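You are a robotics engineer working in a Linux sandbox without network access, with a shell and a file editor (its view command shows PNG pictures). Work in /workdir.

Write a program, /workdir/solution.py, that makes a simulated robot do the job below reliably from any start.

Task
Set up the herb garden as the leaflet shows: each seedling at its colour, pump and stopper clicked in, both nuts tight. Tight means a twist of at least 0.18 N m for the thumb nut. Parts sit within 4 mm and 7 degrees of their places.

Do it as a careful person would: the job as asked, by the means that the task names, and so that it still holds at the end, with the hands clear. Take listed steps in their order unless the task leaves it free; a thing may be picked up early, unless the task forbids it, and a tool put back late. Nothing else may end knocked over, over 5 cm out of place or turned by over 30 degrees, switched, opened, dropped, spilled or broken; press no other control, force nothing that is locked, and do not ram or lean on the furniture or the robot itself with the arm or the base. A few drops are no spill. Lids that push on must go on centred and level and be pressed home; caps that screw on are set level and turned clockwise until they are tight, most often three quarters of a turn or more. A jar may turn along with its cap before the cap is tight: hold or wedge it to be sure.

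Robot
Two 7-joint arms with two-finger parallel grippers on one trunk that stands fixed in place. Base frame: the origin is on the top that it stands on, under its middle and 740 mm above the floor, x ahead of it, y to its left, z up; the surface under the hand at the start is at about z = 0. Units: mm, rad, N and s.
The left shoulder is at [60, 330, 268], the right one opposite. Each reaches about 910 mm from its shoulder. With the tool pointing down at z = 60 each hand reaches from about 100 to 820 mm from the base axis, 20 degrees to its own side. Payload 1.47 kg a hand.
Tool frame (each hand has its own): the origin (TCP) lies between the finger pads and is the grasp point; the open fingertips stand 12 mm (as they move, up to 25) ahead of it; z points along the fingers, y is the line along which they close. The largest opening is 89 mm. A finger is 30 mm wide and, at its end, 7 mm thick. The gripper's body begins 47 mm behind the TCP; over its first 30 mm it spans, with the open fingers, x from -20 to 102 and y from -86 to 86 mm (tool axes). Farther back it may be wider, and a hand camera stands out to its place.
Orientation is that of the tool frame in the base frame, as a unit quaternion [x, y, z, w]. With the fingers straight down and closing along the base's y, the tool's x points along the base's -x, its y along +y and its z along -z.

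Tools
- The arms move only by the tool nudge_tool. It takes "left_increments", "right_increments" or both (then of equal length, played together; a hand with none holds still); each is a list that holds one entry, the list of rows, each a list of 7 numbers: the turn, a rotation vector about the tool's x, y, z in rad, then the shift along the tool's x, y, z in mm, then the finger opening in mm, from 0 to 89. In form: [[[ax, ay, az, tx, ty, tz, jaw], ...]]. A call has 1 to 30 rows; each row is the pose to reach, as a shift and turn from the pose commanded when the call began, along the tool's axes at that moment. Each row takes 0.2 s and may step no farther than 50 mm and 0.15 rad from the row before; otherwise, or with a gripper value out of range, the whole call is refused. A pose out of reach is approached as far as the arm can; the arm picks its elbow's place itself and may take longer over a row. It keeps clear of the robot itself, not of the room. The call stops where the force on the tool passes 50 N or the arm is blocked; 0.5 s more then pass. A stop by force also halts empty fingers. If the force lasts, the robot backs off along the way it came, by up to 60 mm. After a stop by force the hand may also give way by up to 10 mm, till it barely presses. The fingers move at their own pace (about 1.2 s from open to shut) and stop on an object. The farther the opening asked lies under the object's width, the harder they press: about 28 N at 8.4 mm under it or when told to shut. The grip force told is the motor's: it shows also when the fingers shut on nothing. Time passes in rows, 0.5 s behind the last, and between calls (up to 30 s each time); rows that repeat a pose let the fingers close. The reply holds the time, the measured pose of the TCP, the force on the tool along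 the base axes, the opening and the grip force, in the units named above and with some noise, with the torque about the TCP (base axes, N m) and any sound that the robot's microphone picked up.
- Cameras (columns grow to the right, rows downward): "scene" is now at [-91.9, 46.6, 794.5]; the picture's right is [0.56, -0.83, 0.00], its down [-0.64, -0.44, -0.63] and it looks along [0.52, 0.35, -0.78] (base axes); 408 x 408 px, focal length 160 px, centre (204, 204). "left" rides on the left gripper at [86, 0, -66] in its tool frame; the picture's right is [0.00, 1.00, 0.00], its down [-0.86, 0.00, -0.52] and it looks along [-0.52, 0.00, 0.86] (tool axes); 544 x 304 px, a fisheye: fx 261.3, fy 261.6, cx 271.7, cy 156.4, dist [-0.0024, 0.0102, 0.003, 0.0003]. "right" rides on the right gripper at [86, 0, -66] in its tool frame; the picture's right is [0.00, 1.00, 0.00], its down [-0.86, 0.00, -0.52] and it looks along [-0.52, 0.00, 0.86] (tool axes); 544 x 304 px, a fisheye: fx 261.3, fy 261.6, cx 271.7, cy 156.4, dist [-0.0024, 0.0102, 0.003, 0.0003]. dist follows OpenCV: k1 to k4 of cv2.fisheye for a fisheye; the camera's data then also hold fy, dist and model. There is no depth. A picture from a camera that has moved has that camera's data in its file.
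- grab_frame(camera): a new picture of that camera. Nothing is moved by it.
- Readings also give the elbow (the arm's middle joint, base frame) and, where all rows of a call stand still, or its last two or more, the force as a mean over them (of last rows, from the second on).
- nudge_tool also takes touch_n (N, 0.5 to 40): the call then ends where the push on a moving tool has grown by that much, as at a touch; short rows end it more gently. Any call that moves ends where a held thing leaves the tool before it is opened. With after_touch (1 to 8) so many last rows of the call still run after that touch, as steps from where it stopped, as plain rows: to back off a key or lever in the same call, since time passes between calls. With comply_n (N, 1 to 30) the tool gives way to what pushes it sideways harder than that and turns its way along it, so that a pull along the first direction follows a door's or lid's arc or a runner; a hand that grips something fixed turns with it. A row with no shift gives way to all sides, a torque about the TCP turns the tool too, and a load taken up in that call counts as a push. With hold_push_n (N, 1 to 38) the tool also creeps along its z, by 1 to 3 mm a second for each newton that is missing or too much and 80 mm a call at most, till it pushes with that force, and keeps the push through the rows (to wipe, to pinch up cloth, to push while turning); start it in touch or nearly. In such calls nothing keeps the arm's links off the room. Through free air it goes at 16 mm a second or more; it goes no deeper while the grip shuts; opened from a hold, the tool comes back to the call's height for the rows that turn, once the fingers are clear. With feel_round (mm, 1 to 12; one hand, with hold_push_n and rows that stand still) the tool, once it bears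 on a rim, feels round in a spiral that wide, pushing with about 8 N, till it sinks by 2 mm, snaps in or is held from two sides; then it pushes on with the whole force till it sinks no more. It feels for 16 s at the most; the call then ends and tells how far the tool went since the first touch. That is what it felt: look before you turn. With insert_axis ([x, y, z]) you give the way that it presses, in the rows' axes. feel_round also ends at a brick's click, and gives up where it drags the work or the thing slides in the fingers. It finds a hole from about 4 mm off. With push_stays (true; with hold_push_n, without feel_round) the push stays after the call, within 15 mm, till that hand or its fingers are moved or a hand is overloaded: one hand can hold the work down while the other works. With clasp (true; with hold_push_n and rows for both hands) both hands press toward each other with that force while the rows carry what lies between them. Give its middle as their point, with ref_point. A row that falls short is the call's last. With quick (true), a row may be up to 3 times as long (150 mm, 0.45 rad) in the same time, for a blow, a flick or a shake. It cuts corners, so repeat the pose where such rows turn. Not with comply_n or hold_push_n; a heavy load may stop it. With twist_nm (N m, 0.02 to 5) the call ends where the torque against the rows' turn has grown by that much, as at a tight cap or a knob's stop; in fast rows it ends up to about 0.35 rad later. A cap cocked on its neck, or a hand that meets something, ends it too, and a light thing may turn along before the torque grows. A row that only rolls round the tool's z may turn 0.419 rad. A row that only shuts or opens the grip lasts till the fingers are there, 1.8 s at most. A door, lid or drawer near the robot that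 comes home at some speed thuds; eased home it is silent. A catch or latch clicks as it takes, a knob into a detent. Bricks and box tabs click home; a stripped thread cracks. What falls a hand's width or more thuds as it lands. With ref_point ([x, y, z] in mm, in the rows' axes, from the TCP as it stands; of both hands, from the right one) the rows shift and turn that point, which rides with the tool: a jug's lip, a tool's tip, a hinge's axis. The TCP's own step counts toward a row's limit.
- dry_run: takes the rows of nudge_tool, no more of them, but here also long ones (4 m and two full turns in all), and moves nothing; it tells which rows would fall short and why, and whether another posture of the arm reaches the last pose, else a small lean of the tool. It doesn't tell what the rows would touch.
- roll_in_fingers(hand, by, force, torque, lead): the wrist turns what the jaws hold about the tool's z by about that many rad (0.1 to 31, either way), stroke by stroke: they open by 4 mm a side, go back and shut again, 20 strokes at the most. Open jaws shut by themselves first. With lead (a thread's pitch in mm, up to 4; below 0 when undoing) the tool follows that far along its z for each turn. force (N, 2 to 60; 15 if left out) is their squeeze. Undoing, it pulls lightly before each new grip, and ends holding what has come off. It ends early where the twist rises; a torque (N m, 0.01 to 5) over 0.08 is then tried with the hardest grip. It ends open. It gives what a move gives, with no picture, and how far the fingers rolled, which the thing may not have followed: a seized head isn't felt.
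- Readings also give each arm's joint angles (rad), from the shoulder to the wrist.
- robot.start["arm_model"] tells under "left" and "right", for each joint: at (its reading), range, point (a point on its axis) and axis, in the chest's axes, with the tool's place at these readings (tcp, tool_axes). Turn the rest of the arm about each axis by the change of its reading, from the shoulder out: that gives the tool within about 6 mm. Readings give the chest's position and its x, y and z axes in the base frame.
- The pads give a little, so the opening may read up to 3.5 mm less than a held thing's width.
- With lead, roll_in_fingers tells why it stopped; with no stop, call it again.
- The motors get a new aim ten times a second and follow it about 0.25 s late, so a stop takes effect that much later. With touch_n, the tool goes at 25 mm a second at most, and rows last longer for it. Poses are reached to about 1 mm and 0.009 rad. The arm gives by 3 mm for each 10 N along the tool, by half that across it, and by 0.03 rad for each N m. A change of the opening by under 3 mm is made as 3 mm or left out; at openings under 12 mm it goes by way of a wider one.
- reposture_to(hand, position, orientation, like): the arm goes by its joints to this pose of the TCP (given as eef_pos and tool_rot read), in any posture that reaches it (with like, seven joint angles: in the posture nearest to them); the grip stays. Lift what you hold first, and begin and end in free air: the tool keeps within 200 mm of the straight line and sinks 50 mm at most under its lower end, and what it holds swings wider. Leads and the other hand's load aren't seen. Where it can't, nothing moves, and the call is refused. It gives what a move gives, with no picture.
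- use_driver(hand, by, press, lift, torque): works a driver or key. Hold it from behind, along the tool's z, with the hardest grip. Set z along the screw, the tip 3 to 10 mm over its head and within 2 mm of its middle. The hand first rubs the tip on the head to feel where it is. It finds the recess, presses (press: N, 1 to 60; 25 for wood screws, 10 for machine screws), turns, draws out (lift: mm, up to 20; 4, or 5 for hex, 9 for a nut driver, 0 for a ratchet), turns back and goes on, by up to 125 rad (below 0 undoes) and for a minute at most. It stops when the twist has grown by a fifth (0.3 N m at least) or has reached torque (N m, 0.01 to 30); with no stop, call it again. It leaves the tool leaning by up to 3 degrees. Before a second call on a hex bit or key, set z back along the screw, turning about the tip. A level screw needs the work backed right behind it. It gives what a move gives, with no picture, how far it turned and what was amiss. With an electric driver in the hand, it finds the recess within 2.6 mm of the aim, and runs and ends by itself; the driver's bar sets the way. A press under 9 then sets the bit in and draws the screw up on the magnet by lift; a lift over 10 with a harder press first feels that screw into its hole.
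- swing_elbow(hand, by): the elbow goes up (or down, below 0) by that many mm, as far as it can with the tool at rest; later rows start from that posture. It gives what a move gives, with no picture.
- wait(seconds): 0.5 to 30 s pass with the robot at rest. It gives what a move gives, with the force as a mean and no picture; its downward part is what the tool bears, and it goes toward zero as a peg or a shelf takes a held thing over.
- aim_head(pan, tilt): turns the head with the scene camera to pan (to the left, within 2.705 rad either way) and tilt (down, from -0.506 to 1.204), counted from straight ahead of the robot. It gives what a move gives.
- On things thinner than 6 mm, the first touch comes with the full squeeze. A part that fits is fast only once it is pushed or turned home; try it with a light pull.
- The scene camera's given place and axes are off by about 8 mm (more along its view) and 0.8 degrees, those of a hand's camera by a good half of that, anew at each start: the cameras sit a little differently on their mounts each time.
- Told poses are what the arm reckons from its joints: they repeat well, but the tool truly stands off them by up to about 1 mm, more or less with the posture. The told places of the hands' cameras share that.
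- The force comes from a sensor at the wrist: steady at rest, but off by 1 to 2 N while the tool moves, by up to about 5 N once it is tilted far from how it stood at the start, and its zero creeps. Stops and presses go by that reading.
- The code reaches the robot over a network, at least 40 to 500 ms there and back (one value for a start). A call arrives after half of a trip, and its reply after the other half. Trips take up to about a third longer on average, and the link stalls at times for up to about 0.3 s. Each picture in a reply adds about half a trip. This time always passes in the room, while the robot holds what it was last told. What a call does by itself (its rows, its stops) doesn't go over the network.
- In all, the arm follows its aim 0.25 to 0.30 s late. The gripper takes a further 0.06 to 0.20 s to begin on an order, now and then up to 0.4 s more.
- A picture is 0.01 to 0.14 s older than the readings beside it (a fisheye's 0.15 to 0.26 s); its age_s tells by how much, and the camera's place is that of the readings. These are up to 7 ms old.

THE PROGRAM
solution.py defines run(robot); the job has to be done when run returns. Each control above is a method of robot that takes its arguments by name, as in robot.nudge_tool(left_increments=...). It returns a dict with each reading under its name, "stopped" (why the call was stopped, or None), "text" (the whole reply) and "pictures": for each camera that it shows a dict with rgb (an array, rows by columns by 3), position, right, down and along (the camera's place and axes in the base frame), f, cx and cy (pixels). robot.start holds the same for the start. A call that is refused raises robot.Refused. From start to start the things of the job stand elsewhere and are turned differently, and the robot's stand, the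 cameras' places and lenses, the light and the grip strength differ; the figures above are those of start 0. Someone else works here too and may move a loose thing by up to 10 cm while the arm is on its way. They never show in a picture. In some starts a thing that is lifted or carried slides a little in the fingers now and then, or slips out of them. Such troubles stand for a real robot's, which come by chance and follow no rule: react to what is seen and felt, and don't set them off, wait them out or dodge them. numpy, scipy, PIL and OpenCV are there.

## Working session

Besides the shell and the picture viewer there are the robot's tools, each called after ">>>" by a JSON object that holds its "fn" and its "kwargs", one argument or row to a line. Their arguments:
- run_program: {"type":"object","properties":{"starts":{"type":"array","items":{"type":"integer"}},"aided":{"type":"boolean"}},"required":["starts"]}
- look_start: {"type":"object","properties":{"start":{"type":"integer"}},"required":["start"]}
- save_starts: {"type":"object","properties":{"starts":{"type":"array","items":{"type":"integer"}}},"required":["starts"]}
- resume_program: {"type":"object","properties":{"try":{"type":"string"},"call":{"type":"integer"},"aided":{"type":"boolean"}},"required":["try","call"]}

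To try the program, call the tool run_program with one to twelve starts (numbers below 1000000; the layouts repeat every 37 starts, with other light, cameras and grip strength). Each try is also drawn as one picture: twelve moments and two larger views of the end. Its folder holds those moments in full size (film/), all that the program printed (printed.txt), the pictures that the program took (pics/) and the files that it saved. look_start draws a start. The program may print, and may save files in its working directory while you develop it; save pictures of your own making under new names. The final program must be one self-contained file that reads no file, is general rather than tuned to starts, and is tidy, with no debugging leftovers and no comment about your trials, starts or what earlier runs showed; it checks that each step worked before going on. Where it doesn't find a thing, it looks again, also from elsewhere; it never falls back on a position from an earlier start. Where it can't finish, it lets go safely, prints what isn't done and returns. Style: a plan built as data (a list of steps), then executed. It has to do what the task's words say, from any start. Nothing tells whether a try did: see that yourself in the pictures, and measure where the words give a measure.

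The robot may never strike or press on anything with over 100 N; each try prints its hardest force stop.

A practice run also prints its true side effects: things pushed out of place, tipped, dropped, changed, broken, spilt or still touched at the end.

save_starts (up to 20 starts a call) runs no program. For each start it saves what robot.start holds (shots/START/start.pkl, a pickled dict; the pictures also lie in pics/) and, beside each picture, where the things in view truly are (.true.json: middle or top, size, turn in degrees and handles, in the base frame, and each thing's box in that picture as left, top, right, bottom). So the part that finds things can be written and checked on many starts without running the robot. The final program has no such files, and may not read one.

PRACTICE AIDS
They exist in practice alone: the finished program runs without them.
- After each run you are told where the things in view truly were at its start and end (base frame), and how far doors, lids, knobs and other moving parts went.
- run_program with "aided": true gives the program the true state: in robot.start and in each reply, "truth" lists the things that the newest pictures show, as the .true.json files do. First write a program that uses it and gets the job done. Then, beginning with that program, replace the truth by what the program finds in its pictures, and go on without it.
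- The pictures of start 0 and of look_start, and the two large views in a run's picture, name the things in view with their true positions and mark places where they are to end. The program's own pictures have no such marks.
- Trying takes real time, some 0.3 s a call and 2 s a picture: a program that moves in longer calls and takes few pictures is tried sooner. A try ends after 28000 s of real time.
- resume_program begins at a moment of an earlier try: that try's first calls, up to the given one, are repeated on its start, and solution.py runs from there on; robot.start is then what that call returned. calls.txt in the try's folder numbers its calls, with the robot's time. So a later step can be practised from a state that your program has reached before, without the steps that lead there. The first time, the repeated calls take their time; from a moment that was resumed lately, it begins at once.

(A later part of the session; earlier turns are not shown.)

```bash
cd /workdir; cat src/c_vision.py src/d_finding.py
```

```text
# ---------------------------------------------------------------- pictures

def hues(colours):
    """Two coordinates of colour that do not change with brightness."""
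    logs = np.log(np.asarray(colours, np.float32) + 4)
    return np.stack([logs[..., 0] - logs[..., 1], logs[..., 2] - logs[..., 1]], -1)


def features(colours):
    colours = np.asarray(colours, np.float32)
    return np.concatenate([hues(colours), 0.25 * np.log(colours[..., 1:2] + 4)], -1)


class View:
    """A picture with its camera's pose. Colours are scaled so that the table has its nominal tone."""

    def __init__(self, picture, tool=None, opening=None, mount=None, gains=1.0):
        axes = np.array([picture["right"], picture["down"], picture["along"]]).T
        self.told = pose_of(picture["position"], Rotation.from_matrix(axes).as_matrix())
        self.mount = np.zeros(6) if mount is None else mount
        self.focal = np.array([picture["f"], picture.get("fy", picture["f"])])
        self.centre = np.array([picture["cx"], picture["cy"]])
        self.dist = np.array(picture["dist"]) if picture.get("model") == "fisheye" else None
        self.rgb = picture["rgb"].astype(np.float32) * np.float32(gains)
        self.size = np.array(self.rgb.shape[1::-1])
        self.tool = tool
        self.screens = [] if tool is None else [(finger_pieces(opening), tool)]

    @property
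    def pose(self):
        return displaced(self.told, self.mount)

    def project(self, points, pose=None):
        local = carry(inverse(self.pose if pose is None else pose), points)
        if self.dist is None:
            scale = 1 / np.maximum(local[..., 2], 1e-3)
        else:
            radius = np.maximum(np.hypot(local[..., 0], local[..., 1]), 1e-9)
            angle = np.arctan2(radius, local[..., 2])
            scale = angle * np.polyval([*self.dist[::-1], 1], angle * angle) / radius
        return self.centre + self.focal * local[..., :2] * scale[..., None]

    def rays(self, pixels):
        flat = (np.asarray(pixels, float) - self.centre) / self.focal
        radius = np.maximum(norm(flat), 1e-9)
        angle = np.arctan(radius) if self.dist is None else radius
        for _ in range(0 if self.dist is None else 5):
            angle = radius / np.polyval([*self.dist[::-1], 1], angle * angle)
        local = np.concatenate([flat * (np.sin(angle) / radius)[..., None], np.cos(angle)[..., None]], -1)
        return local @ self.pose[:3, :3].T

    def onto(self, pixels, height):
        """Where the rays through pixels meet a level plane."""
        rays, eye = self.rays(pixels), origin(self.pose)
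        return eye + rays * ((height - eye[2]) / np.minimum(rays[..., 2], -1e-3))[..., None]

    def holds(self, pixels, border=3):
        inside = np.all((pixels > border) & (pixels < self.size - 1 - border), -1)
        return inside if self.dist is None else inside & (norm(pixels - self.centre) < 272 - border)

    def indices(self, pixels):
        """The rows and columns nearest to pixels."""
        return tuple(np.moveaxis(np.clip(pixels + 0.5, 0, self.size - 1).astype(int), -1, 0)[::-1])

    def sample(self, pixels, image=None):
        image = self.rgb if image is None else image
        flat = np.float32(pixels).reshape(-1, 2)
        padded = np.zeros((-(-len(flat) // 1024) * 1024 or 1024, 2), np.float32)
        padded[:len(flat)] = flat
        values = cv2.remap(image, padded.reshape(-1, 1024, 2), None, cv2.INTER_LINEAR)
        return values.reshape(len(padded), -1)[:len(flat)].reshape(np.shape(pixels)[:-1] + image.shape[2:])

    def blurred(self):
        return cv2.GaussianBlur(self.rgb, (0, 0), 1.0)

    def tones(self):
        """For each pixel the index of its tone in SHADES, or -1 where it shows nothing of the room."""
        samples = features([shade for shades in SHADES.values() for shade in shades])
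        owners = np.repeat(np.arange(len(SHADES)), [len(shades) for shades in SHADES.values()])
        likeness = features(cv2.GaussianBlur(self.rgb, (0, 0), 0.7)) @ samples.T - 0.5 * np.sum(samples ** 2, 1)
        tones = owners[likeness.argmax(-1)].astype(np.int16)
        tones[~self.holds(np.indices(self.size).T, 0)] = -1
        for pieces, place in self.screens:
            tones[self.silhouette(pieces, place)] = -1
        return tones

    def showing(self, tone):
        return np.isin(self.tones, [list(SHADES).index(look) for look in LOOKS.get(tone, [tone])])

    def silhouette(self, pieces, pose):
        mask = np.zeros(self.rgb.shape[:2], np.uint8)
        for piece in pieces:
            points = carry(pose, np.linspace(piece.starts, piece.ends, 5).reshape(-1, 3))
            points = points[carry(inverse(self.pose), points)[:, 2] > 10]
            if len(points):
                cv2.fillConvexPoly(mask, cv2.convexHull(np.int32(self.project(points) + 0.5)), 1)
        return mask > 0


def first_hits(pieces, eye, rays):
    """For each line eye + t * ray: the least t at which it meets the model, and the piece met."""
    nearest, which = np.full(len(rays), np.inf), np.full(len(rays), -1)
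    holes = []
    for index, piece in reversed(list(enumerate(pieces))):
        enter, leave = piece.crossing(eye, rays)
        if piece.hollow:
            holes.append((enter, leave))
            continue
        for hole_enter, hole_leave in holes:
            enter = np.where((hole_enter <= enter + 1e-6) & (enter < hole_leave), hole_leave, enter)
        met = (enter < leave - 1e-6) & (leave > 0) & (enter < nearest)
        nearest[met], which[met], holes = enter[met], index, []
    return nearest, which


@functools.cache
def contrast(inside, outside):
    """How an edge between two tones shows: colour weights, then a mark for each tone that can only be its inside.

    The weights answer to the inside tone but hardly to shadows on the outside one. A mirror has none.
    """
    if "mirror" in (inside, outside):
        return np.zeros(len(SHADES) + 4)
    own = [tone in LOOKS.get(inside, [inside]) and tone not in LOOKS.get(outside, [outside]) for tone in SHADES]
    inside, outside = np.array(TONES[inside], float), np.array(TONES[outside], float)
    hue = inside - unit(outside) * (inside @ unit(outside))
    return np.r_[unit(hue if norm(hue) > 20 else hue + 0.15 * (inside - outside)), own, 0]


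@dataclass
class Edges:
    """Points on a model's visible outlines (model frame), their directions and contrasts."""
    points: np.ndarray
    runs: np.ndarray
    contrasts: np.ndarray

    def seen(self, view, poses):
        """The points' pixels and the outlines' outward normals in the picture, for one pose or a list of them."""
        turns, shifts = np.swapaxes(poses[..., :3, :3], -1, -2), poses[..., None, :3, 3]
        pixels = view.project(self.points @ turns + shifts)
        run = unit(view.project((self.points + self.runs * 0.5) @ turns + shifts) - pixels)
        return pixels, np.stack([-run[..., 1], run[..., 0]], -1)

    def steps(self, view, pixels, normals, inside, outside):
        """The steps in colour across pixels (rows of one for each point) and how strongly they speak for the edges."""
        step, weights = inside - outside, self.contrasts[:, :3]
        drop = np.where(weights.any(1), np.sum(step * weights, -1), 0.6 * norm(step) - 3)
        beyond = view.tones[view.indices(pixels + 2.5 * normals)]
        within = self.contrasts[:, 3:][np.arange(len(weights)), beyond]
        return drop, drop * (1 - 0.9 * within) / (0.6 * np.sqrt((inside + outside).mean(-1) / 2 + 20))


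def visible_edges(pieces, pose, view, others=(), spacing=2.5):
    """The outlines of a model that a view shows against another tone. others holds (pieces, pose) of things around."""
    eye = carry(inverse(pose), origin(view.pose))
    found = []
    for index, piece in enumerate(pieces):
        if piece.drawn:
            step = max(norm(piece.corners.mean(0) - eye) / view.focal[0] * spacing, np.ptp(piece.corners, axis=0).max() / 70)
            points, runs = piece.outline(eye, step)
            found.append((points, runs, np.full(len(points), index)))
    points, runs, owner = (np.concatenate(column) for column in zip(*found))
    keep = view.holds(view.project(carry(pose, points)), 5)
    points, runs, owner = points[keep], runs[keep], owner[keep]
    rays = points - eye
    outward = unit(np.cross(rays, runs)) * norm(rays)[:, None] / view.focal[0]
    names = np.array([piece.tone for piece in pieces] + ["wood"], object)
    depth, outside = first_hits(pieces, eye, rays + outward * 1.2)
    inside = first_hits(pieces, eye, rays - outward * 0.5)[1]
    keep, behind = (depth > 0.97) & (inside >= 0) & (names[inside] == names[owner]), names[outside]
    for other, place in [*view.screens, *others]:
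        if other is not pieces:
            local = inverse(place) @ pose
            for side in (-2, 2):
                reach, met = first_hits(other, carry(local, eye), (rays + outward * side) @ local[:3, :3].T)
                keep &= reach > 0.985
            nearer = reach < depth
            depth[nearer], behind[nearer] = reach[nearer], [other[index].tone for index in met[nearer]]
    keep &= np.array([tone not in (None, own) for tone, own in zip(behind, names[owner])], bool)
    contrasts = [contrast(own, tone) for own, tone in zip(names[owner[keep]], behind[keep])]
    return Edges(points[keep], runs[keep], np.reshape(contrasts, (-1, len(SHADES) + 4)))


def trust_in(strength):
    return 1 - 1 / (1 + np.maximum(strength, 0) ** 2)


def find_edges(view, edges, pose, span):
    """Searches across each predicted edge: the pixel found, its normal and how much to trust it."""
    pixels, normals = edges.seen(view, pose)
    steps = np.arange(-span - 1.5, span + 1.6, 0.5)
    sideways = np.stack([normals[:, 1], -normals[:, 0]], -1)
    line = pixels + steps[:, None, None] * normals
    colours = sum(view.sample(line + sideways * k) for k in (-1, 0, 1)) / 3
    colours = ndimage.gaussian_filter1d(colours, 1.0, axis=0, mode="nearest")
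    drop, strength = edges.steps(view, line[2:-2], normals, colours[:-4], colours[4:])
    before, middle, after, steps = drop[:-2], drop[1:-1], drop[2:], steps[3:-3]
    peaks = np.where((middle >= before) & (middle > after), strength[1:-1], 0)
    best = np.argmax(peaks * np.exp(-0.5 * (steps[:, None] / span) ** 2), 0), np.arange(len(pixels))
    a, b, c = before[best], middle[best], after[best]
    offset = steps[best[0]] + np.clip(0.25 * (a - c) / np.minimum(a - 2 * b + c, -1e-6), -0.25, 0.25)
    return pixels + offset[:, None] * normals, normals, trust_in(peaks[best])


def sweep(pieces, pose, views, reach, others=(), about=None):
    """The pose with the strongest edges among many that lie within reach along and about the axes of about."""
    about = pose if about is None else about
    steps = (2 * (np.arange(1500)[:, None] * np.sqrt([2, 3, 5, 7, 11, 13]) + 0.5) % 2 - 1) * reach
    outlines = [(view, visible_edges(pieces, pose, view, others, 5.0)) for view in views]
    for _ in range(2):
        moves = np.tile(np.eye(4), (len(steps), 1, 1))
        moves[:, :3, 3], moves[:, :3, :3] = steps[:, :3], Rotation.from_rotvec(steps[:, 3:]).as_matrix()
        poses, scores = about @ moves @ inverse(about) @ pose, np.zeros(len(steps))
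        for view, edges in outlines:
            if len(edges.points):
                pixels, normals = edges.seen(view, poses)
                sides = (view.sample(pixels + normals * k, view.blurred) for k in (-1.5, 1.5))
                scores += trust_in(0.6 * edges.steps(view, pixels, normals, *sides)[1]).sum(1)
        order = np.argsort(-scores)
        steps = (steps[order[:6], None] + 0.15 * steps[:100]).reshape(-1, 6)
    return poses[order[0]]


@dataclass
class Fit:
    pose: np.ndarray
    quality: float
    count: int
    spread: np.ndarray


def fit_model(pieces, pose, views, freedom, spans=(6, 4, 2.5, 2), others=(), about=None, calibrate=None):
    """Moves a model till its outlines lie on the pictures' edges, searching the spans in pixels in turn.

    freedom is how far it may be off along and about the axes of the frame about (0: not at all).
    With calibrate, likewise for the camera, the views' common mount is corrected too.
    """
    prior = np.concatenate([freedom, np.zeros(6) if calibrate is None else calibrate])
    free = np.flatnonzero(prior)
    state = np.concatenate([np.zeros(6), views[0].mount])
    about = pose if about is None else about
    offset = inverse(about) @ pose
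    for span in spans:
        pose = displaced(about, state) @ offset
        matches = []
        for view in views:
            edges = visible_edges(pieces, pose, view, others)
            if len(edges.points):
                matches.append((view, edges.points, *find_edges(view, edges, pose, span)))
        if sum(len(match[1]) for match in matches) < 8:
            return Fit(pose, 0.0, 0, np.array(freedom, float))
        trust = np.concatenate([match[4] for match in matches])

        def misses(values):
            moved = displaced(about, values) @ offset
            return np.concatenate([
                np.sum((view.project(carry(moved, points), None if calibrate is None else displaced(view.told, values[6:]))
                        - found) * normals, 1) for view, points, found, normals, _ in matches])

        miss = misses(state)
        slopes = np.stack([(misses(state + np.eye(12)[k] * prior[k] * 0.01) - miss) * 100 for k in free], 1)
        step = np.zeros(len(free))
        for width in np.geomspace(span, max(span / 4, 0.6), 6):
            weight = trust / (1 + ((miss + slopes @ step) / width) ** 2) ** 2
            information = slopes.T @ (slopes * weight[:, None]) + np.eye(len(free))
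            step = -np.linalg.solve(information, slopes.T @ (weight * miss) + state[free] / prior[free])
        state[free] += step * prior[free]
        miss = miss + slopes @ step
        if calibrate is not None:
            views[0].mount[:] = state[6:]
    spread = np.zeros(12)
    spread[free] = np.sqrt(np.diag(np.linalg.inv(information))) * prior[free]
    return Fit(displaced(about, state) @ offset, float(np.mean(trust * np.exp(-0.5 * miss ** 2))), len(miss), spread[:6])
# ---------------------------------------------------------------- finding things

BY_THE_WALL = {"leaflet": 225, "carton": 100}


def white_balance(picture, before=None):
    """Gains that give the wooden table its nominal tone.

    The table is the warmest large area of a picture, or the area that the gains before would suit.
    """
    colours = cv2.blur(picture["rgb"].astype(np.float32), (3, 3)).reshape(-1, 3)
    colours = colours[colours[:, 1] > 25]
    warmth = np.log((colours[:, 0] + 1) / (colours[:, 2] + 1))
    mode = np.percentile(warmth, 92) if before is None else np.log(before[2] / before[0] * WOOD[0] / WOOD[2])
    for _ in range(4):
        wood = np.abs(warmth - mode) < 0.15
        if wood.sum() < 3000:
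            return np.ones(3) if before is None else before
        mode = np.median(warmth[wood])
    return WOOD / np.median(colours[wood], 0)


def level_grid(frame, xs, ys, cell):
    xs, ys = np.meshgrid(np.arange(*xs, cell), np.arange(*ys, cell), indexing="ij")
    return carry(frame, np.stack([xs, ys, np.zeros(xs.shape)], -1))


def find_wall(views):
    """The frame of the table's far edge, where the wall stands: x points into the wall."""
    grid = level_grid(np.eye(4), (-900, 1400), (-1400, 1400), 10.0)
    wooden = np.zeros(grid.shape[:2], bool)
    for view in views:
        pixels = view.project(grid)
        colours = view.sample(pixels, cv2.blur(view.rgb, (3, 3)))
        alike = (norm(hues(colours) - hues(WOOD)) < 0.11) & (colours[..., 1] > 40)
        wooden |= ndimage.binary_opening(alike & view.holds(pixels), iterations=2)
    patches, _ = ndimage.label(ndimage.binary_dilation(wooden, iterations=12))
    points = grid[wooden & (patches == np.argmax(np.bincount(patches[wooden])))][::3]
    yaws = np.arange(-70, 70, 0.5) * DEG
    near, far = np.percentile(points[:, :2] @ [np.cos(yaws), np.sin(yaws)], [0.3, 99.7], axis=0)
    best = np.argmin(far - near)
    return spin(z=yaws[best]) @ shift(x=far[best])


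class Chart:
    """What several views together say about a level grid of places."""

    def __init__(self, views, frame, xs, ys, cell):
        self.views, self.frame, self.cell = views, frame, cell
        self.grid = level_grid(frame, xs, ys, cell)
        self.claimed = [np.zeros(view.tones.shape, bool) for view in views]
        self.layer, self.evidence = functools.cache(self.layer), functools.cache(self.evidence)

    def claim(self, kind, pose):
        """Takes the pixels that a known thing explains out of the evidence."""
        for view, claimed in zip(self.views, self.claimed):
            covered = cv2.dilate(np.uint8(view.silhouette(kind.hull, pose)), np.ones((7, 7))) > 0
            for tone in {piece.tone for piece in kind.model if piece.tone}:
                claimed |= covered & view.showing(tone)
        self.evidence.cache_clear()

    def layer(self, height):
        """For each view: the pixels of the places at a height and the weights of their votes."""
        points, layer = self.grid + height * UP, []
        for view in self.views:
            pixels = view.project(points)
            where = view.indices(pixels)
            nearness = np.minimum(450 / norm(points - origin(view.pose)), 2) ** 3
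            layer.append((where, np.float32(nearness * view.holds(pixels, 1) * (view.tones[where] >= 0))))
        return layer

    def evidence(self, tone, height):
        """From 1 where the views agree on a tone at a height to -1 where they see the table."""
        votes, total = 0, 0.05
        for view, claimed, (pixels, weight) in zip(self.views, self.claimed, self.layer(height)):
            alike = cv2.dilate(np.uint8(view.showing(tone) & ~claimed), cv2.getStructuringElement(cv2.MORPH_ELLIPSE, (5, 5)))
            vote = np.where(alike, np.float32(1), -np.float32(view.showing("wood")))[pixels]
            votes, total = votes + weight * vote, total + weight * (0.25 + 0.75 * np.abs(vote))
        return votes / total

    def bare_spots(self):
        """Places on a coarse grid, as rows of x, y and the radius of bare table round them."""
        votes = sum(weight * (view.showing("wood")[pixels] - 0.6) for view, (pixels, weight) in zip(self.views, self.layer(0)))
        radius = ndimage.distance_transform_edt(np.pad(ndimage.binary_closing(votes > 0.02), 1))[1:-1, 1:-1] * self.cell
        return np.dstack([self.grid[..., :2], radius])[::8, ::8].reshape(-1, 3)

    def stencil(self, corners, size, margin=0.0):
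        stencil = np.zeros((size, size), np.uint8)
        outline = cv2.convexHull(np.int32((corners[:, 1::-1] / self.cell + size // 2) * 16))
        cv2.fillConvexPoly(stencil, outline, 255, shift=4)
        if margin:
            cv2.polylines(stencil, [outline], True, 255, round(2 * margin / self.cell), shift=4)
        return stencil.astype(np.float32)

    def scores(self, pieces):
        """How well the pieces would explain the views with their origin at each place."""
        def mean(evidence, stencil):
            return cv2.filter2D(evidence, -1, stencil / stencil.sum(), borderType=cv2.BORDER_CONSTANT)

        corners = np.vstack([piece.corners for piece in pieces])
        size = 2 * int((norm(corners[:, :2]).max() + 30) / self.cell) + 1
        marks = []
        for piece in pieces:
            low, high = piece.corners[:, 2].min(), piece.corners[:, 2].max()
            if piece.tone not in (None, "shade", "soil") and high - low < 55:
                stencil = self.stencil(piece.corners, size)
                marks.append((min(np.count_nonzero(stencil) * self.cell ** 2, 1200) ** 0.5,
                              self.evidence(piece.tone, 6 * round(max((low + high) / 2, high - 12) / 6)), stencil))
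        inside = sum(weight * np.log(np.maximum(mean(evidence, stencil), 0) + 0.01) for weight, evidence, stencil in marks)
        rim = self.stencil(corners, size, 26) - self.stencil(corners, size, 12)
        return np.exp(inside / sum(mark[0] for mark in marks)) * ((1 - mean(marks[0][1], rim)) / 2) ** 3

    def peaks(self, kind, rest, yaws=None):
        """Likely poses of a kind of part that lies in the attitude rest, each with its score."""
        if yaws is None:
            yaws = headings(kind, rest, min(12 / kind.reach, 0.4))
        scores = np.array([self.scores([piece.placed(spin(z=yaw) @ rest) for piece in kind.model]) for yaw in yaws])
        best, turns = scores.max(0), heading(self.frame) + yaws[scores.argmax(0)]
        tops = (best == ndimage.maximum_filter(best, int(max(kind.reach, 30) / self.cell))) & (best > 0.04)
        return [(score, standing(point, yaw) @ rest) for score, point, yaw in zip(best[tops], self.grid[tops], turns[tops])]


def headings(kind, pose, step):
    """Turns about the vertical that give all the different looks of a part in a pose."""
    sides = kind.sides if lean(pose) < 0.5 else 1
    return np.arange(0, 2 * np.pi / sides, step) if sides else np.zeros(1)


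def measure(thing, views, slack, others=(), calibrate=None, turned=False):
    """Fits a resting thing to the views, starting up to slack mm off and, if turned, at any heading."""
    kind, middle = thing.kind, thing.middle
    rise, tilt = kind.play if thing.base is None and lean(thing.pose) < 0.5 else (0, 0)
    yaws = headings(kind, thing.pose, np.pi / 6 if kind.reach < 40 else np.pi)
    twist = min(slack / kind.reach, 0.3) if kind.sides or len(yaws) > 1 else 0
    freedom, about = np.array([slack, slack, rise, tilt, tilt, twist]), standing(middle)
    pixels = max(views[0].focal[0] * slack / min(norm(middle - origin(view.pose)) for view in views), 3)
    fits = []
    for yaw in yaws if turned else [0]:
        start = standing(middle, yaw) @ shift(*-middle) @ thing.pose
        starts = [(start, [*np.geomspace(pixels, 2, 2 + int(2 * np.log(pixels))), 2])]
        if calibrate is None and len(views) < 4:
            starts.append((sweep(kind.model, start, views, freedom * (1, 1, 0, 0, 0, 1), others, about), (3, 2, 2)))
        fits += [fit_model(kind.model, pose, views, freedom, spans, others, standing(carry(pose, (0, 0, kind.height / 2))), calibrate)
                 for pose, spans in starts]
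    return max(fits, key=lambda fit: fit.quality)


def search(chart, things, barred, trust):
    """Gives poses to the things that have none, as far as the chart shows them, and returns their scores.

    Nothing is looked for in the barred solids; trust weighs the places that are left.
    """
    known = [thing for thing in things if thing.pose is not None]
    for thing in known:
        chart.claim(thing.kind, thing.pose)
    scores = {}
    for name, kind in KINDS.items():
        missing = [thing for thing in things if thing.name == name and thing.pose is None]
        if not missing:
            continue
        yaws = np.arange(-12, 13, 2) * DEG if name in BY_THE_WALL else None
        found = [peak for rest in [shift(z=kind.support), *map(kind.fallen, kind.tilts)] for peak in chart.peaks(kind, rest, yaws)]
        for score, pose in sorted(found, key=lambda peak: -peak[0] * trust(origin(peak[1]))):
            foot = carry(pose, (0, 0, kind.height / 2)) * (1, 1, 0) + UP
            taken = barred + [piece.placed(shift(z=-thing.pose[2, 3]) @ thing.pose) for thing in known for piece in thing.kind.hull]
            if name in BY_THE_WALL:
                fits_in = abs(carry(inverse(chart.frame), origin(pose))[0] + BY_THE_WALL[name]) < 70
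            else:
                fits_in = score > 0.08 and all(solid.distance(foot) > 8 for solid in taken)
            if fits_in and missing:
                thing = missing.pop()
                thing.pose, scores[thing] = pose, score
                thing.pose = measure(thing, chart.views, 25 if name in BY_THE_WALL else 12 if kind.reach > 40 else 6).pose
                chart.claim(kind, thing.pose)
                known.append(thing)
    return scores
```

```bash
cd /workdir; cat src/e_arms.py src/f_rig.py
```

```text
# ---------------------------------------------------------------- arms and free room

def clearance(balls, solids, enough=40.0):
    """For each set of balls (sets x balls x 4): its least distance from the solids."""
    least = np.full(len(balls), enough)
    reach = balls[..., 3:] + enough
    lows, highs = balls[..., :3] - reach, balls[..., :3] + reach
    low, high = lows.min((0, 1)), highs.max((0, 1))
    for solid in solids:
        bottom, top = solid.corners.min(0), solid.corners.max(0)
        if np.all(bottom < high) and np.all(top > low):
            sets, members = np.nonzero(np.all((lows < top) & (highs > bottom), -1))
            near = balls[sets, members]
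            np.minimum.at(least, sets, solid.distance(near[:, :3]) - near[:, 3])
    return least


def balls_at(poses, balls):
    points = balls[:, :3] @ poses[:, :3, :3].transpose(0, 2, 1) + poses[:, None, :3, 3]
    return np.concatenate([points, np.broadcast_to(balls[:, 3:], points.shape[:2] + (1,))], -1)


def ball_solids(balls):
    return [cone(radius, (z - radius, z + radius), at=(x, y)) for x, y, z, radius in balls]


class Arm:
    """The kinematics of one arm, from the robot's own description of it."""

    def __init__(self, start, side):
        model = start["arm_model"][side]
        chest = pose_of(start["chest position"], Rotation.from_matrix(np.transpose(start["chest axes"])).as_matrix())
        self.axes, self.points = unit(np.array(model["axis"]) @ chest[:3, :3].T), carry(chest, model["point"])
        self.low, self.high = np.transpose(model["range"])
        upright = self.frames(-np.array([model["at"]]))[0]
        self.axes = np.einsum("jab,jb->ja", upright[:, :3, :3], self.axes)
        self.points = np.einsum("jab,jb->ja", upright[:, :3, :3], self.points) + upright[:, :3, 3]
        self.tool = upright[6] @ chest @ pose_of(model["tcp"], Rotation.from_matrix(np.transpose(model["tool_axes"])).as_matrix())
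        self.base, self.sense = self.points[0] * (1, 1, 0), np.sign(self.axes[0, 2])

    def frames(self, joints):
        """How each link has moved, for a list of postures."""
        frames, moved = [], np.eye(4)
        for axis, point, angles in zip(self.axes, self.points, joints.T):
            link = np.tile(np.eye(4), (len(joints), 1, 1))
            link[:, :3, :3] = Rotation.from_rotvec(angles[:, None] * axis).as_matrix()
            link[:, :3, 3] = point - link[:, :3, :3] @ point
            moved = moved @ link
            frames.append(moved)
        return np.stack(frames, 1)

    def poses(self, joints):
        return self.frames(joints)[:, 6] @ self.tool

    def pivots(self, frames):
        return np.einsum("njab,jb->nja", frames[..., :3, :3], self.points) + frames[..., :3, 3]

    def balls(self, joints):
        """The shape of the upper arm and forearm in each posture."""
        pivots = self.pivots(self.frames(joints))
        shares = np.array([0.0, 0.25, 0.5, 0.75, 1.0])[:, None]
        centres = [pivots[:, None, a] * (1 - shares) + pivots[:, None, b] * shares for a, b in ((1, 3), (3, 5))]
        radii = np.broadcast_to(np.array([85.0, 85, 70, 70, 75, 75, 65, 58, 58, 65])[:, None], (len(joints), 10, 1))
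        return np.concatenate([np.concatenate(centres, 1), radii], -1)

    def links(self, joints):
        """The same shape in one posture, as solids."""
        return ball_solids(self.balls(joints[None])[0])

    def bearing(self, points):
        return np.arctan2(points[..., 1] - self.base[1], points[..., 0] - self.base[0])

    def postures(self, poses, near=None, margin=0.12):
        """Joint angles for tool poses and whether they are within reach.

        The upper arm is left untwisted, or twisted as in the posture near.
        """
        poses, free = np.asarray(poses), [0, 1, 3, 4, 5, 6]
        joints = np.tile([0, 0, 0, 2.0, 0, 1.2, 0] if near is None else near, (len(poses), 1))
        if near is None:
            bearing = self.bearing(poses[:, :3, 3] - 240 * poses[:, :3, 2])
            joints[:, 0] = self.sense * bearing
            joints[:, 6] = self.sense * (bearing - np.arctan2(poses[:, 1, 1], poses[:, 0, 1]) - np.pi / 2)
        missed = np.arange(len(poses))
        for _ in range(25):
            frames = self.frames(joints[missed])
            now, wanted = frames[:, 6] @ self.tool, poses[missed]
            turn = Rotation.from_matrix(wanted[:, :3, :3] @ now[:, :3, :3].transpose(0, 2, 1)).as_rotvec()
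            miss = np.hstack([(wanted - now)[:, :3, 3] / 300, turn])
            axes = np.einsum("njab,jb->nja", frames[..., :3, :3], self.axes)
            slopes = np.concatenate([np.cross(axes, now[:, None, :3, 3] - self.pivots(frames)) / 300, axes], 2)[:, free]
            step = np.linalg.solve(slopes @ slopes.transpose(0, 2, 1) + 1e-4 * np.eye(6), slopes @ miss[..., None])[..., 0]
            joints[np.ix_(missed, free)] += step / np.maximum(1, 2 * np.abs(step).max(1))[:, None]
            missed = missed[norm(miss) > 1e-3]
            if not len(missed):
                break
        if near is None:
            joints[:, 6] = wrap(joints[:, 6])
        reached = np.all((joints > self.low + margin) & (joints < self.high - margin), 1)
        reached[missed] = False
        return joints, reached

    def column(self, swivel=None):
        """The arm's foot and shoulder as solids; with its first joint's angle, the shoulder's bulge too."""
        solids = [cone(70, (0, 22), at=self.base[:2]), cone(58, (0, 170), at=self.base[:2]),
                  cone(74, (170, 345), at=self.base[:2])]
        return solids if swivel is None else solids + [cone(120, (165, 400), at=self.base[:2])]


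HEAD_POLE = [cone(52, (0, 62)), block((-34, 40), around(56), (0, 900), pose=spin(y=-0.26))]
TABLE_TOP = block(around(6000), around(6000), (-100, -3))
# ---------------------------------------------------------------- the robot

CALL_LIMIT = 1500
ROW_STEP, ROW_TURN, SWING = 48.0, 0.14, 1.0
CLUTTER = 70.0
CRUISE_HEIGHTS = (0, 110, 160, 210, 260, 310, 360, 410, 460, 510, 560)


class Trouble(Exception):
    """Something did not go as planned; the step may be tried again."""


class NoWay(Trouble):
    """A hand cannot get to where it was sent."""


class GiveUp(Exception):
    """Going on would be of no use."""


class Link:
    """The robot's controls and its latest readings."""

    def __init__(self, robot):
        self.robot, self.readings, self.calls, self.sounds = robot, dict(robot.start), 0, ""

    def call(self, control, **arguments):
        self.calls += 1
        if self.calls > CALL_LIMIT:
            raise GiveUp("too many attempts were needed")
        try:
            reply = getattr(self.robot, control)(**arguments)
        except self.robot.Refused as refusal:
            raise NoWay(f"{control} was refused: {refusal}") from refusal
        self.readings.update(reply)
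        self.sounds += reply.get("heard", "")
        return reply


class Hand:
    """One arm with its gripper and camera."""

    def __init__(self, link, side):
        self.link, self.side, self.arm = link, side, Arm(link.readings, side)
        self.opening, self.mount = 89.0, np.zeros(6)
        self.gains = white_balance(link.readings["pictures"][side])
        self.load, self.load_pose = None, None

    def reading(self, name):
        return np.array(self.link.readings[f"{self.side}_{name}"], float)

    @property
    def pose(self):
        return pose_of(self.reading("eef_pos"), Rotation.from_quat(self.reading("tool_rot")).as_matrix())

    @property
    def joints(self):
        return self.reading("joint angles")

    @property
    def width(self):
        return float(self.reading("gripper_width"))

    def view(self, picture):
        self.gains = white_balance(picture, self.gains)
        view = View(picture, self.pose, self.width, self.mount, self.gains)
        if self.load:
            view.screens.append((self.load.kind.model, self.pose @ self.load_pose))
        return view

    def look(self):
        return self.view(self.link.call("grab_frame", camera=self.side)["pictures"][self.side])

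    def nudge(self, poses, **options):
        start = self.pose
        rows = [[*turn_between(start, pose), *carry(inverse(start), origin(pose)), self.opening] for pose in poses]
        return self.link.call("nudge_tool", **{f"{self.side}_increments": [np.round(rows, 5).tolist()]}, **options)

    def follow(self, path, step=ROW_STEP, **options):
        """Moves along a list of poses and comes to rest. Tells whether a touch stopped it first."""
        done = 0
        while done < len(path):
            poses = [self.pose]
            while done < len(path) and len(poses) < 20:
                poses += line_of(poses[-1], path[done], step, ROW_TURN)
                done += 1
            reply = self.nudge(poses[1:] + [poses[-1]] * 2 * (done == len(path)), **options)
            if reply["stopped"]:
                if "as much as was asked" in reply["stopped"]:
                    return True
                raise Trouble(reply["stopped"])
            if f"{self.side} hand out of reach" in reply["text"] and norm(origin(self.pose) - origin(poses[-1])) > 3:
                raise NoWay(f"the {self.side} hand fell short of {origin(poses[-1]).round()}")
        return False

    def move(self, pose, step=ROW_STEP, **options):
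        return self.follow(line_of(self.pose, pose, step, ROW_TURN), step, **options)

    def settle(self, pose):
        """Moves to a pose nearby and makes good what the arm fell short of it."""
        for _ in range(3):
            self.move(pose)
            if norm(origin(self.pose) - origin(pose)) < 0.4:
                break

    def grip(self, opening):
        self.opening = float(np.clip(opening, 0, 89))
        self.nudge([self.pose])

    def holds(self, kind):
        return self.reading("grip_force") > 5 and max(kind.width - 4, self.opening + 0.8, 3) < self.width < kind.width + 3

    def solids(self, joints):
        """The room that this arm takes in a posture."""
        gripper = balls_at(self.arm.poses(joints[None]), rod((20, 0, -60), (0, 0, -200), 95, 3))[0]
        return self.arm.column(joints[0]) + self.arm.links(joints) + ball_solids(gripper)

    @staticmethod
    def shape(opening, load):
        return gripper_balls(round(opening)) if load is None else np.vstack([gripper_balls(round(opening)), load])

    def room(self, joints, things, body, opening, load=None):
        """For each posture, the distances that the arm keeps from the things and from the robot's body."""
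        balls = balls_at(self.arm.poses(joints), self.shape(opening, load))
        links = self.arm.balls(joints)[:, 3:]
        return (np.minimum(clearance(balls, things), clearance(links, things) + 12),
                np.minimum(clearance(balls, body + self.arm.column()), clearance(links, body) + 12))

    def ladder(self, pose, near, things, body, opening, load):
        """Poses straight above a pose and their postures, as far up as the hand can go."""
        poses = np.array([raised(pose, height) for height in np.arange(0, max(580 - pose[2, 3], 1), 23.0)])
        joints, reached = self.arm.postures(poses, near, margin=0.03)
        room = np.minimum(*self.room(joints, things, body, opening, load))
        fine = reached & (room > min(room[0], 3) - 1)
        count = 1 + np.argmin(np.append(fine[1:], False))
        return poses[:count], joints[:count]

    def route(self, goal, things, body, start=None):
        """The shortest clear way to a pose: poses straight up, postures across and poses straight down."""
        arm, opening = self.arm, self.width
        start = self.joints if start is None else start
        load = balls_at(self.load_pose[None], part_balls(self.load.kind))[0] if self.load else None
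        rise, rise_joints = self.ladder(self.pose, start, things, body, opening, load)
        fall, fall_joints = self.ladder(goal, arm.postures([goal])[0][0], things, body, opening, load)
        ways = {}
        for height in CRUISE_HEIGHTS:
            up, down = (min(np.searchsorted(poses[:, 2, 3], height), len(poses) - 1) for poses in (rise, fall))
            first, last = rise_joints[up], fall_joints[down]
            for radius in (0, 400, 300, 220, 160):
                stations = [first, last]
                if radius:
                    middle, reached = arm.postures([tool_down(arm.base + (radius, 0, height), np.pi)])
                    if not reached[0]:
                        continue
                    stations[1:1] = [np.r_[end[0] + end[2], middle[0, 1:6], end[6]] for end in (first, last)]
                joints = np.vstack([between(a, b, 0.06) for a, b in zip([first] + stations, stations)])
                run = np.cumsum(norm(np.diff(arm.poses(joints)[:, :3, 3], axis=0, prepend=[origin(rise[up])])))
                ways[run[-1] + 23 * (up + down) + (80 if radius else 0)] = up, down, stations, joints, run
        best, widest = None, -12.0
        for _, (up, down, stations, joints, run) in sorted(ways.items()):
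            from_things, from_body = self.room(joints, things, body, opening, load)
            room = np.minimum(from_things, from_body + 4)
            wanted = np.minimum(22, np.minimum(max(room[0], 0) + run / 4, max(room[-1], 0) + (run[-1] - run) / 4))
            lowest = balls_at(arm.poses(joints), self.shape(opening, load))[..., 2].min()
            spare = min(np.min(room - wanted), (lowest - CLUTTER) / 10)
            if spare > widest:
                best, widest = (rise[up], stations, fall[down]), spare
            if spare >= -0.5:
                break
        if best is None:
            raise NoWay(f"the {self.side} hand has no clear way to {origin(goal).round()}")
        return best

    def go(self, goal, things, body):
        top, stations, above = self.route(goal, things, body)
        if top[2, 3] > self.pose[2, 3] + 1:
            self.move(top)
        for first, last in zip(stations, stations[1:]):
            weights = np.array([1, 1, 1, 1, 1, 1, 0.3])
            for posture in np.linspace(first, last, int(np.ceil(np.abs((last - first) * weights).max() / SWING)) + 1)[1:]:
                self.reposture(above if np.allclose(posture, stations[-1]) else self.arm.poses(posture[None])[0], posture)
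        self.move(goal)

    def reposture(self, pose, posture):
        reply = self.link.call("reposture_to", hand=self.side, position=origin(pose).tolist(),
                               orientation=Rotation.from_matrix(pose[:3, :3]).as_quat().tolist(), like=posture.tolist())
        if reply["stopped"]:
            raise Trouble(reply["stopped"])


def between(first, last, step):
    return np.linspace(first, last, int(np.abs(last - first).max() / step) + 2)[1:]
```

```bash
cd /workdir; cat src/g_bench.py src/h_grasps.py
```

```text
# ---------------------------------------------------------------- the two hands at the table

PARKING = ((90, 400, 500), (115, 400, 500), (65, 400, 500), (90, 250, 560), (40, 250, 560), (0, 230, 560), (-35, 230, 560))
TALLEST = 270
MOUNT_PLAY = np.array([4, 4, 7, 0.008, 0.008, 0.008])


class Bench:
    """Moves the hands about the table and keeps track of what stands on it."""

    def __init__(self, robot):
        self.link = Link(robot)
        self.hands = [Hand(self.link, side) for side in ("left", "right")]
        self.things = [Thing(name) for name, kind in KINDS.items() for _ in range(kind.count)]
        pictures = robot.start["pictures"]
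        scene = View(pictures["scene"], gains=white_balance(pictures["scene"]))
        self.wall = find_wall([scene] + [hand.view(pictures[hand.side]) for hand in self.hands])
        self.middle = carry(inverse(self.wall), scene.onto(scene.centre, 0.0))[1]
        self.area = (-840, -40), (self.middle - 720, self.middle + 800)
        self.unexplored = [block(around(6000), around(6000), (0, TALLEST))]
        self.doubts, self.spots = [], np.zeros((0, 3))
        self.parking = {hand: self.parking_place(hand) for hand in self.hands}

    def named(self, name):
        return [thing for thing in self.things if thing.name == name]

    def other(self, hand):
        return self.hands[hand is self.hands[0]]

    def resting(self, *without):
        carried = [hand.load for hand in self.hands]
        return [thing for thing in self.things if thing.pose is not None and thing not in (*without, *carried)]

    def solids(self, *without):
        return [TABLE_TOP, block((-25, 500), around(6000), (0, 2000), pose=self.wall), *self.unexplored,
                *(piece.placed(thing.pose) for thing in self.resting(*without) for piece in thing.kind.hull)]

    def scenery(self, point, *without):
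        """The things that may stand before or behind a point in a close picture."""
        return [(thing.kind.model, thing.pose) for thing in self.resting(*without)
                if norm(thing.middle[:2] - point[:2]) < thing.kind.reach + 200]

    def update(self, thing, pose):
        """Notes where a thing is, and with it everything that is fitted to it."""
        thing.pose = pose
        if thing.base:
            thing.seat = inverse(thing.base.pose) @ pose
        for rider in self.things:
            if rider.base is thing:
                self.update(rider, pose @ rider.seat)

    def relocate(self, thing, pose):
        """Notes that a thing has moved together with whatever it is fitted to."""
        if thing.base:
            self.relocate(thing.base, pose @ inverse(thing.seat))
        else:
            self.update(thing, pose)

    def free_spots(self, thing, towards):
        """Upright poses for a thing on the bare table, well apart and the handiest first."""
        kind = thing.kind
        spots = self.spots[self.spots[:, 2] > min(kind.reach + 30, 110)] * (1, 1, 0)
        detour = norm(spots - thing.middle) + 0.5 * norm(spots - towards) + 2 * np.maximum(norm(spots) - 500, 0)
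        yaws = headings(kind, np.eye(4), np.pi / 4)
        balls, solids, chosen = part_balls(kind), self.solids(thing)[1:], []
        for spot in spots[np.argsort(detour)]:
            if len(chosen) < 30 and all(norm(spot - other) > 60 for other in chosen):
                poses = np.array([standing(spot, yaw) for yaw in yaws])
                clear = poses[clearance(balls_at(poses, balls), solids + HEAD_POLE) > 30]
                chosen += [spot] * bool(len(clear))
                yield from clear

    def body(self, hand, parked=True):
        """The rest of the robot, as it stands or as it will once the other hand is parked."""
        other = self.other(hand)
        return HEAD_POLE + other.solids(other.arm.postures([self.parking[other]])[0][0] if parked else other.joints)

    def parking_place(self, hand):
        """A pose beside the table's middle that the hand can swing to without nearing the wall."""
        arm, outward = hand.arm, np.sign(hand.arm.base[1])
        for bearing, radius, height in PARKING:
            bearing *= outward * DEG
            sweep = np.linspace(arm.bearing(origin(hand.pose)), bearing, 12)
            way = arm.base + np.c_[np.cos(sweep), np.sin(sweep), 0 * sweep] * np.r_[[200] * 11, radius][:, None]
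            if carry(inverse(self.wall), way)[:, 0].max() < -170:
                break
        return tool_down(way[-1] + height * UP, bearing + np.pi)

    def park(self, hand):
        if norm(origin(hand.pose) - origin(self.parking[hand])) > 10:
            hand.go(self.parking[hand], self.solids(), self.body(hand, parked=False))

    def travel(self, hand, goal):
        """Brings a hand to a pose by a clear way, with the other hand parked."""
        self.park(self.other(hand))
        hand.go(goal, self.solids(), self.body(hand))

    def sight(self, camera, points, solids=()):
        """How well a hand's camera in a pose would show each of the points, from 0 to 1."""
        local = carry(inverse(camera), points)
        distance = norm(local)
        across, down = (unit(local[:, :2]) * np.arccos(local[:, 2:] / distance[:, None])).T
        seen = (np.abs(across) < 0.9) & (np.abs(down) < 0.52) & ((down < 0.1) | (np.abs(across) < 0.25))
        if solids:
            seen[seen] = first_hits(solids, origin(camera), points[seen] - origin(camera))[0] > 1
        return seen * np.minimum(520 / distance, 1) ** 2

    def blinds(self, hand, joints):
        """What may stand between a hand's camera and the table."""
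        upright = [piece.placed(thing.pose) for thing in self.resting() if thing.name in BY_THE_WALL for piece in thing.kind.hull]
        return upright + HEAD_POLE + self.other(hand).arm.column() + hand.arm.column() + hand.arm.links(joints)

    def vantages(self, hands, points, weights, aims, distance, used):
        """Hands and clear poses by how much they show of the weighted points, unlike the views used so far."""
        turns = np.array([tool_down((0, 0, 0), yaw * DEG, pitch * DEG) for pitch in (-31, -15, 0) for yaw in range(0, 360, 20)])
        offsets = -distance * (turns @ CAMERA)[:, :3, 2] - (turns @ CAMERA)[:, :3, 3]
        poses = np.array([shift(*(aim + offset)) @ turn for aim in aims for offset, turn in zip(offsets, turns)])
        choices = []
        for hand in hands:
            near = poses[(norm(poses[:, :2, 3] - hand.arm.base[:2]) < 760) & (poses[:, 0, 3] > -150)]
            if not len(near):
                continue
            joints, reached = hand.arm.postures(near, margin=0.25)
            idle = bool(used) and used[-1].mount is not hand.mount
            for pose, posture in zip(near[reached], joints[reached]):
                novelty = min([2, *(norm(turn_between(view.tool, pose)) + norm(origin(view.tool) - origin(pose)) / 300 for view in used)])
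                appeal = novelty / (1 + 0.15 * idle + 0.05 * np.abs(posture - hand.joints).max() + 0.1 * abs(posture[4]))
                choices.append((appeal * self.sight(pose @ CAMERA, points) @ weights, appeal, hand, pose, posture))
        solids, bodies, checked = self.solids(), {hand: self.body(hand) for hand in hands}, []
        for hope, appeal, hand, pose, posture in sorted(choices, key=lambda choice: -choice[0])[:300]:
            while checked and checked[-1][0] >= hope:
                yield checked.pop()[1:]
            if hope > 0 and min(hand.room(posture[None], solids, bodies[hand], 89))[0] > 30:
                gain = appeal * self.sight(pose @ CAMERA, points, self.blinds(hand, posture)) @ weights
                checked = sorted([*checked, (gain, hand, pose)], key=lambda choice: choice[0])
        yield from (choice[1:] for choice in reversed(checked))

    def snapshot(self, hands, points, weights, aims, distance, views):
        """Adds a picture from the best vantage that a hand can get to, and returns that hand."""
        for hand, pose in itertools.islice(self.vantages(hands, points, weights, aims, distance, views), 8):
            with contextlib.suppress(NoWay):
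                self.travel(hand, pose)
                views.append(hand.look())
                return hand
        return None

    def views_of(self, hand, thing, distances):
        """Pictures of a thing from different sides, as many as the hand can get."""
        points, views = carry(thing.pose, thing.kind.corners), []
        aims = [carry(thing.pose, (share * thing.kind.reach, 0, thing.kind.height)) for share in (0, -0.5, 0.5)]
        for distance in distances:
            self.snapshot([hand], points, np.ones(len(points)), aims, distance, views)
        return views

    def survey(self, focus=None):
        """Looks over the table, first round a focus if there is one, till the things without a pose are found."""
        lost = [thing for thing in self.things if thing.pose is None]
        points, aims = (level_grid(self.wall, *self.area, cell).reshape(-1, 3) for cell in (50, 190))
        barred = HEAD_POLE + [solid for hand in self.hands for solid in hand.arm.column()]
        unseen, views, before = np.ones(len(points)), [], []
        if focus is not None:
            aims = np.vstack([aims, focus * (1, 1, 0)])

        def trust(point):
            aside = abs(carry(inverse(self.wall), point)[1] - self.middle - 100) if focus is None else 2 * norm(point - focus)
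            return 0.4 ** sum(norm((point - doubt)[:2]) < 25 for doubt in self.doubts) / (1 + (aside / 700) ** 4)

        for radius, looks in zip((110, 200, 400, 1000, 2000), (6 if focus is None else 2, 3, 3, 4, 4)):
            wanted = 1 if focus is None else np.exp(-0.5 * (norm(points - focus) / radius) ** 2)
            for _ in range(looks):
                if hand := self.snapshot(self.hands, points, unseen * wanted, aims, 520 if focus is None else 420, views):
                    unseen *= 1 - 0.7 * self.sight(views[-1].pose, points, self.blinds(hand, hand.joints))
            for thing in lost:
                thing.pose = None
            chart = Chart(views, self.wall, *self.area, 4.0)
            scores = search(chart, self.things, barred, trust)
            doubtful = [thing for thing, score in scores.items() if score < 0.6
                        and not any(name == thing.name and norm(thing.middle - place) < 25 for name, place in before)]
            if len(scores) == len(lost) and not doubtful:
                break
            before = [(thing.name, thing.middle) for thing in scores]
            points = np.vstack([points, *(carry(thing.pose, (0, 0, thing.kind.height)) for thing in doubtful)])
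            unseen = np.append(unseen, [25 * (0.7 - scores[thing]) for thing in doubtful])
        if focus is None:
            self.unexplored, self.spots = [], chart.bare_spots()
        return views

    def calibrate(self, hand, far_views):
        """Finds how a hand's camera sits on its mount, from several views of one thing."""
        for thing in [*self.named("tank"), *self.named("deck"), *self.named("lamp"), *self.named("basket")]:
            if norm(thing.middle - hand.arm.base) < 640:
                views = self.views_of(hand, thing, (300, 220, 220, 300))
                if len(views) >= 3:
                    views += [view for view in far_views if view.mount is hand.mount]
                    others = self.scenery(thing.middle, thing)
                    thing.pose = measure(thing, views, 10, others, turned=True).pose
                    fit = measure(thing, views, 8, others, MOUNT_PLAY)
                    if fit.quality > 0.4:
                        self.update(thing, fit.pose)
                        return
                    hand.mount[:] = 0
# ---------------------------------------------------------------- choosing grasps

PITCHES = np.arange(-60, 61, 10) * DEG
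PAD_BACK, FINGER_HALF = 11.0, 15.0
APPROACH_GAP, RELEASE_GAP = 16.0, 9.0


@functools.cache
def grips(kind):
    """The tool's poses in a part's frame in which it can hold the part, and how awkward each is."""
    poses, costs = [], []
    for (rank, hold), slide, pitch, yaw in itertools.product(enumerate(kind.holds), kind.slides, PITCHES,
                                                             (0, np.pi) if kind.sides == 1 else (0,)):
        pads = (slide, kind.across, hold + PAD_BACK * np.cos(pitch) + FINGER_HALF * abs(np.sin(pitch)))
        poses.append(tool_down(pads, yaw, pitch) @ shift(z=PAD_BACK - finger_tips(kind.width)))
        costs.append(0.3 * rank + abs(slide) / 25 + (pitch / 0.5) ** 2 + abs(pitch))
    poses, costs = np.array(poses), np.array(costs)
    fits = clearance(balls_at(poses, gripper_balls(round(kind.width + APPROACH_GAP))), kind.hull) > 1
    return poses[fits], costs[fits]


def strain(bench, hand, poses, opening, rise, without):
    """How awkward tool poses are for a hand that comes down from rise above them; infinite if impossible."""
    arm, flat = hand.arm, poses.reshape(-1, 4, 4)
    costs = 4 * np.abs(flat[:, 2, 1])
    left = np.flatnonzero((norm(flat[:, :2, 3] - arm.base[:2]) < 880) & (flat[:, 2, 2] < -0.4) & (costs < 2))
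    solids, body = bench.solids(*without), bench.body(hand)
    for height in (0, rise):
        if len(left):
            joints, reached = arm.postures(shift(z=height) @ flat[left])
            left, joints = left[reached], joints[reached]
        if len(left):
            from_things, from_body = hand.room(joints, solids, body, opening)
            slack = np.minimum(joints - arm.low, arm.high - joints).min(1)
            costs[left] += (2 * np.maximum(1 - from_things / 10, 0) ** 2 + 3 * np.maximum(1 - from_body / 35, 0) ** 2
                            + 2 * np.maximum(1 - slack / 0.45, 0) ** 2 + 0.3 * np.abs(joints[:, 4])
                            + 3 * np.maximum(0.7 - np.abs(joints[:, [3, 5]]), 0).sum(1))
            left = left[(from_things > 0.5) & (from_body > 3)]
    result = np.full(len(flat), np.inf)
    result[left] = costs[left]
    return result.reshape(poses.shape[:-2])


def headroom(kind):
    """How far above its grip a hand has a part clear of its fingers and in sight."""
    return kind.height - min(kind.holds) + 32


@dataclass
class Goal:
    """Where a part is to be let go of, coming down from rise above; with upright, by a tool that is not pitched."""
    pose: np.ndarray
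    rise: float
    upright: bool = False


@dataclass
class Grasp:
    """A hand, a thing, the turn that stands for the thing's pose and the tool's pose in that turned frame."""
    cost: float
    hand: Hand
    thing: Thing
    turn: np.ndarray
    grip: np.ndarray

    @property
    def tool(self):
        return self.thing.pose @ self.turn @ self.grip


def leaving(bench, hand, thing, pose, held):
    """The cost of picking a thing up from a pose, for each of its turns and each of the grips held."""
    kind = thing.kind
    return strain(bench, hand, pose @ kind.turns[:, None] @ held, kind.width + APPROACH_GAP, headroom(kind), [thing])


def arriving(bench, hand, thing, goal, held):
    """The same for setting it down at a goal."""
    kind = thing.kind
    costs = strain(bench, hand, goal.pose @ kind.turns[:, None] @ held, kind.width + RELEASE_GAP, goal.rise, [thing])
    return costs + np.where(goal.upright & (held[:, 2, 2] > -0.99), np.inf, 0)


def best_grasp(bench, things, goal, hands, stay=0.0):
    """The least awkward way to take one of the things to a goal, if any. stay weighs a turn of the tool."""
    kind, found = things[0].kind, []
    for hand in hands:
        held, costs = grips(kind)
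        costs = costs + arriving(bench, hand, things[0], goal, held).min(0)
        held, costs = held[np.isfinite(costs)], costs[np.isfinite(costs)]
        for thing in things if len(held) else ():
            likeness = np.einsum("tgab,ab->tg", (thing.pose @ kind.turns[:, None] @ held)[..., :3, :3], hand.pose[:3, :3])
            total = costs + leaving(bench, hand, thing, thing.pose, held) + stay * np.sqrt(np.abs(3 - likeness))
            turn, grip = np.unravel_index(np.argmin(total), total.shape)
            found.append(Grasp(total[turn, grip], hand, thing, kind.turns[turn], held[grip]))
    return min((grasp for grasp in found if np.isfinite(grasp.cost)), key=lambda grasp: grasp.cost, default=None)


def staging(bench, things, goal):
    """For things that no one grasp takes to a goal: one of them and where to stand it for a second grasp."""
    kind = things[0].kind
    held, costs = grips(kind)
    last = {hand: costs + arriving(bench, hand, things[0], goal, held).min(0) for hand in bench.hands}
    found = []
    for thing in things:
        first = {hand: costs + leaving(bench, hand, thing, thing.pose, held).min(0) for hand in bench.hands}
        for spot in bench.free_spots(thing, origin(goal.pose)):
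            cost = 0
            for ends in (first, last):
                usable = {hand: np.isfinite(ends[hand]) for hand in ends}
                cost += min(np.min(ends[hand][usable[hand]] + leaving(bench, hand, thing, spot, held[usable[hand]]), initial=np.inf)
                            for hand in ends)
            if np.isfinite(cost):
                found.append((cost + norm(origin(spot) - thing.middle) / 300, thing, Goal(spot, headroom(kind))))
            if len(found) >= 6 * (1 + things.index(thing)):
                break
    if not found:
        raise Trouble(f"no hand can take the {things[0].name} to its place")
    return min(found, key=lambda choice: choice[0])[1:]
```

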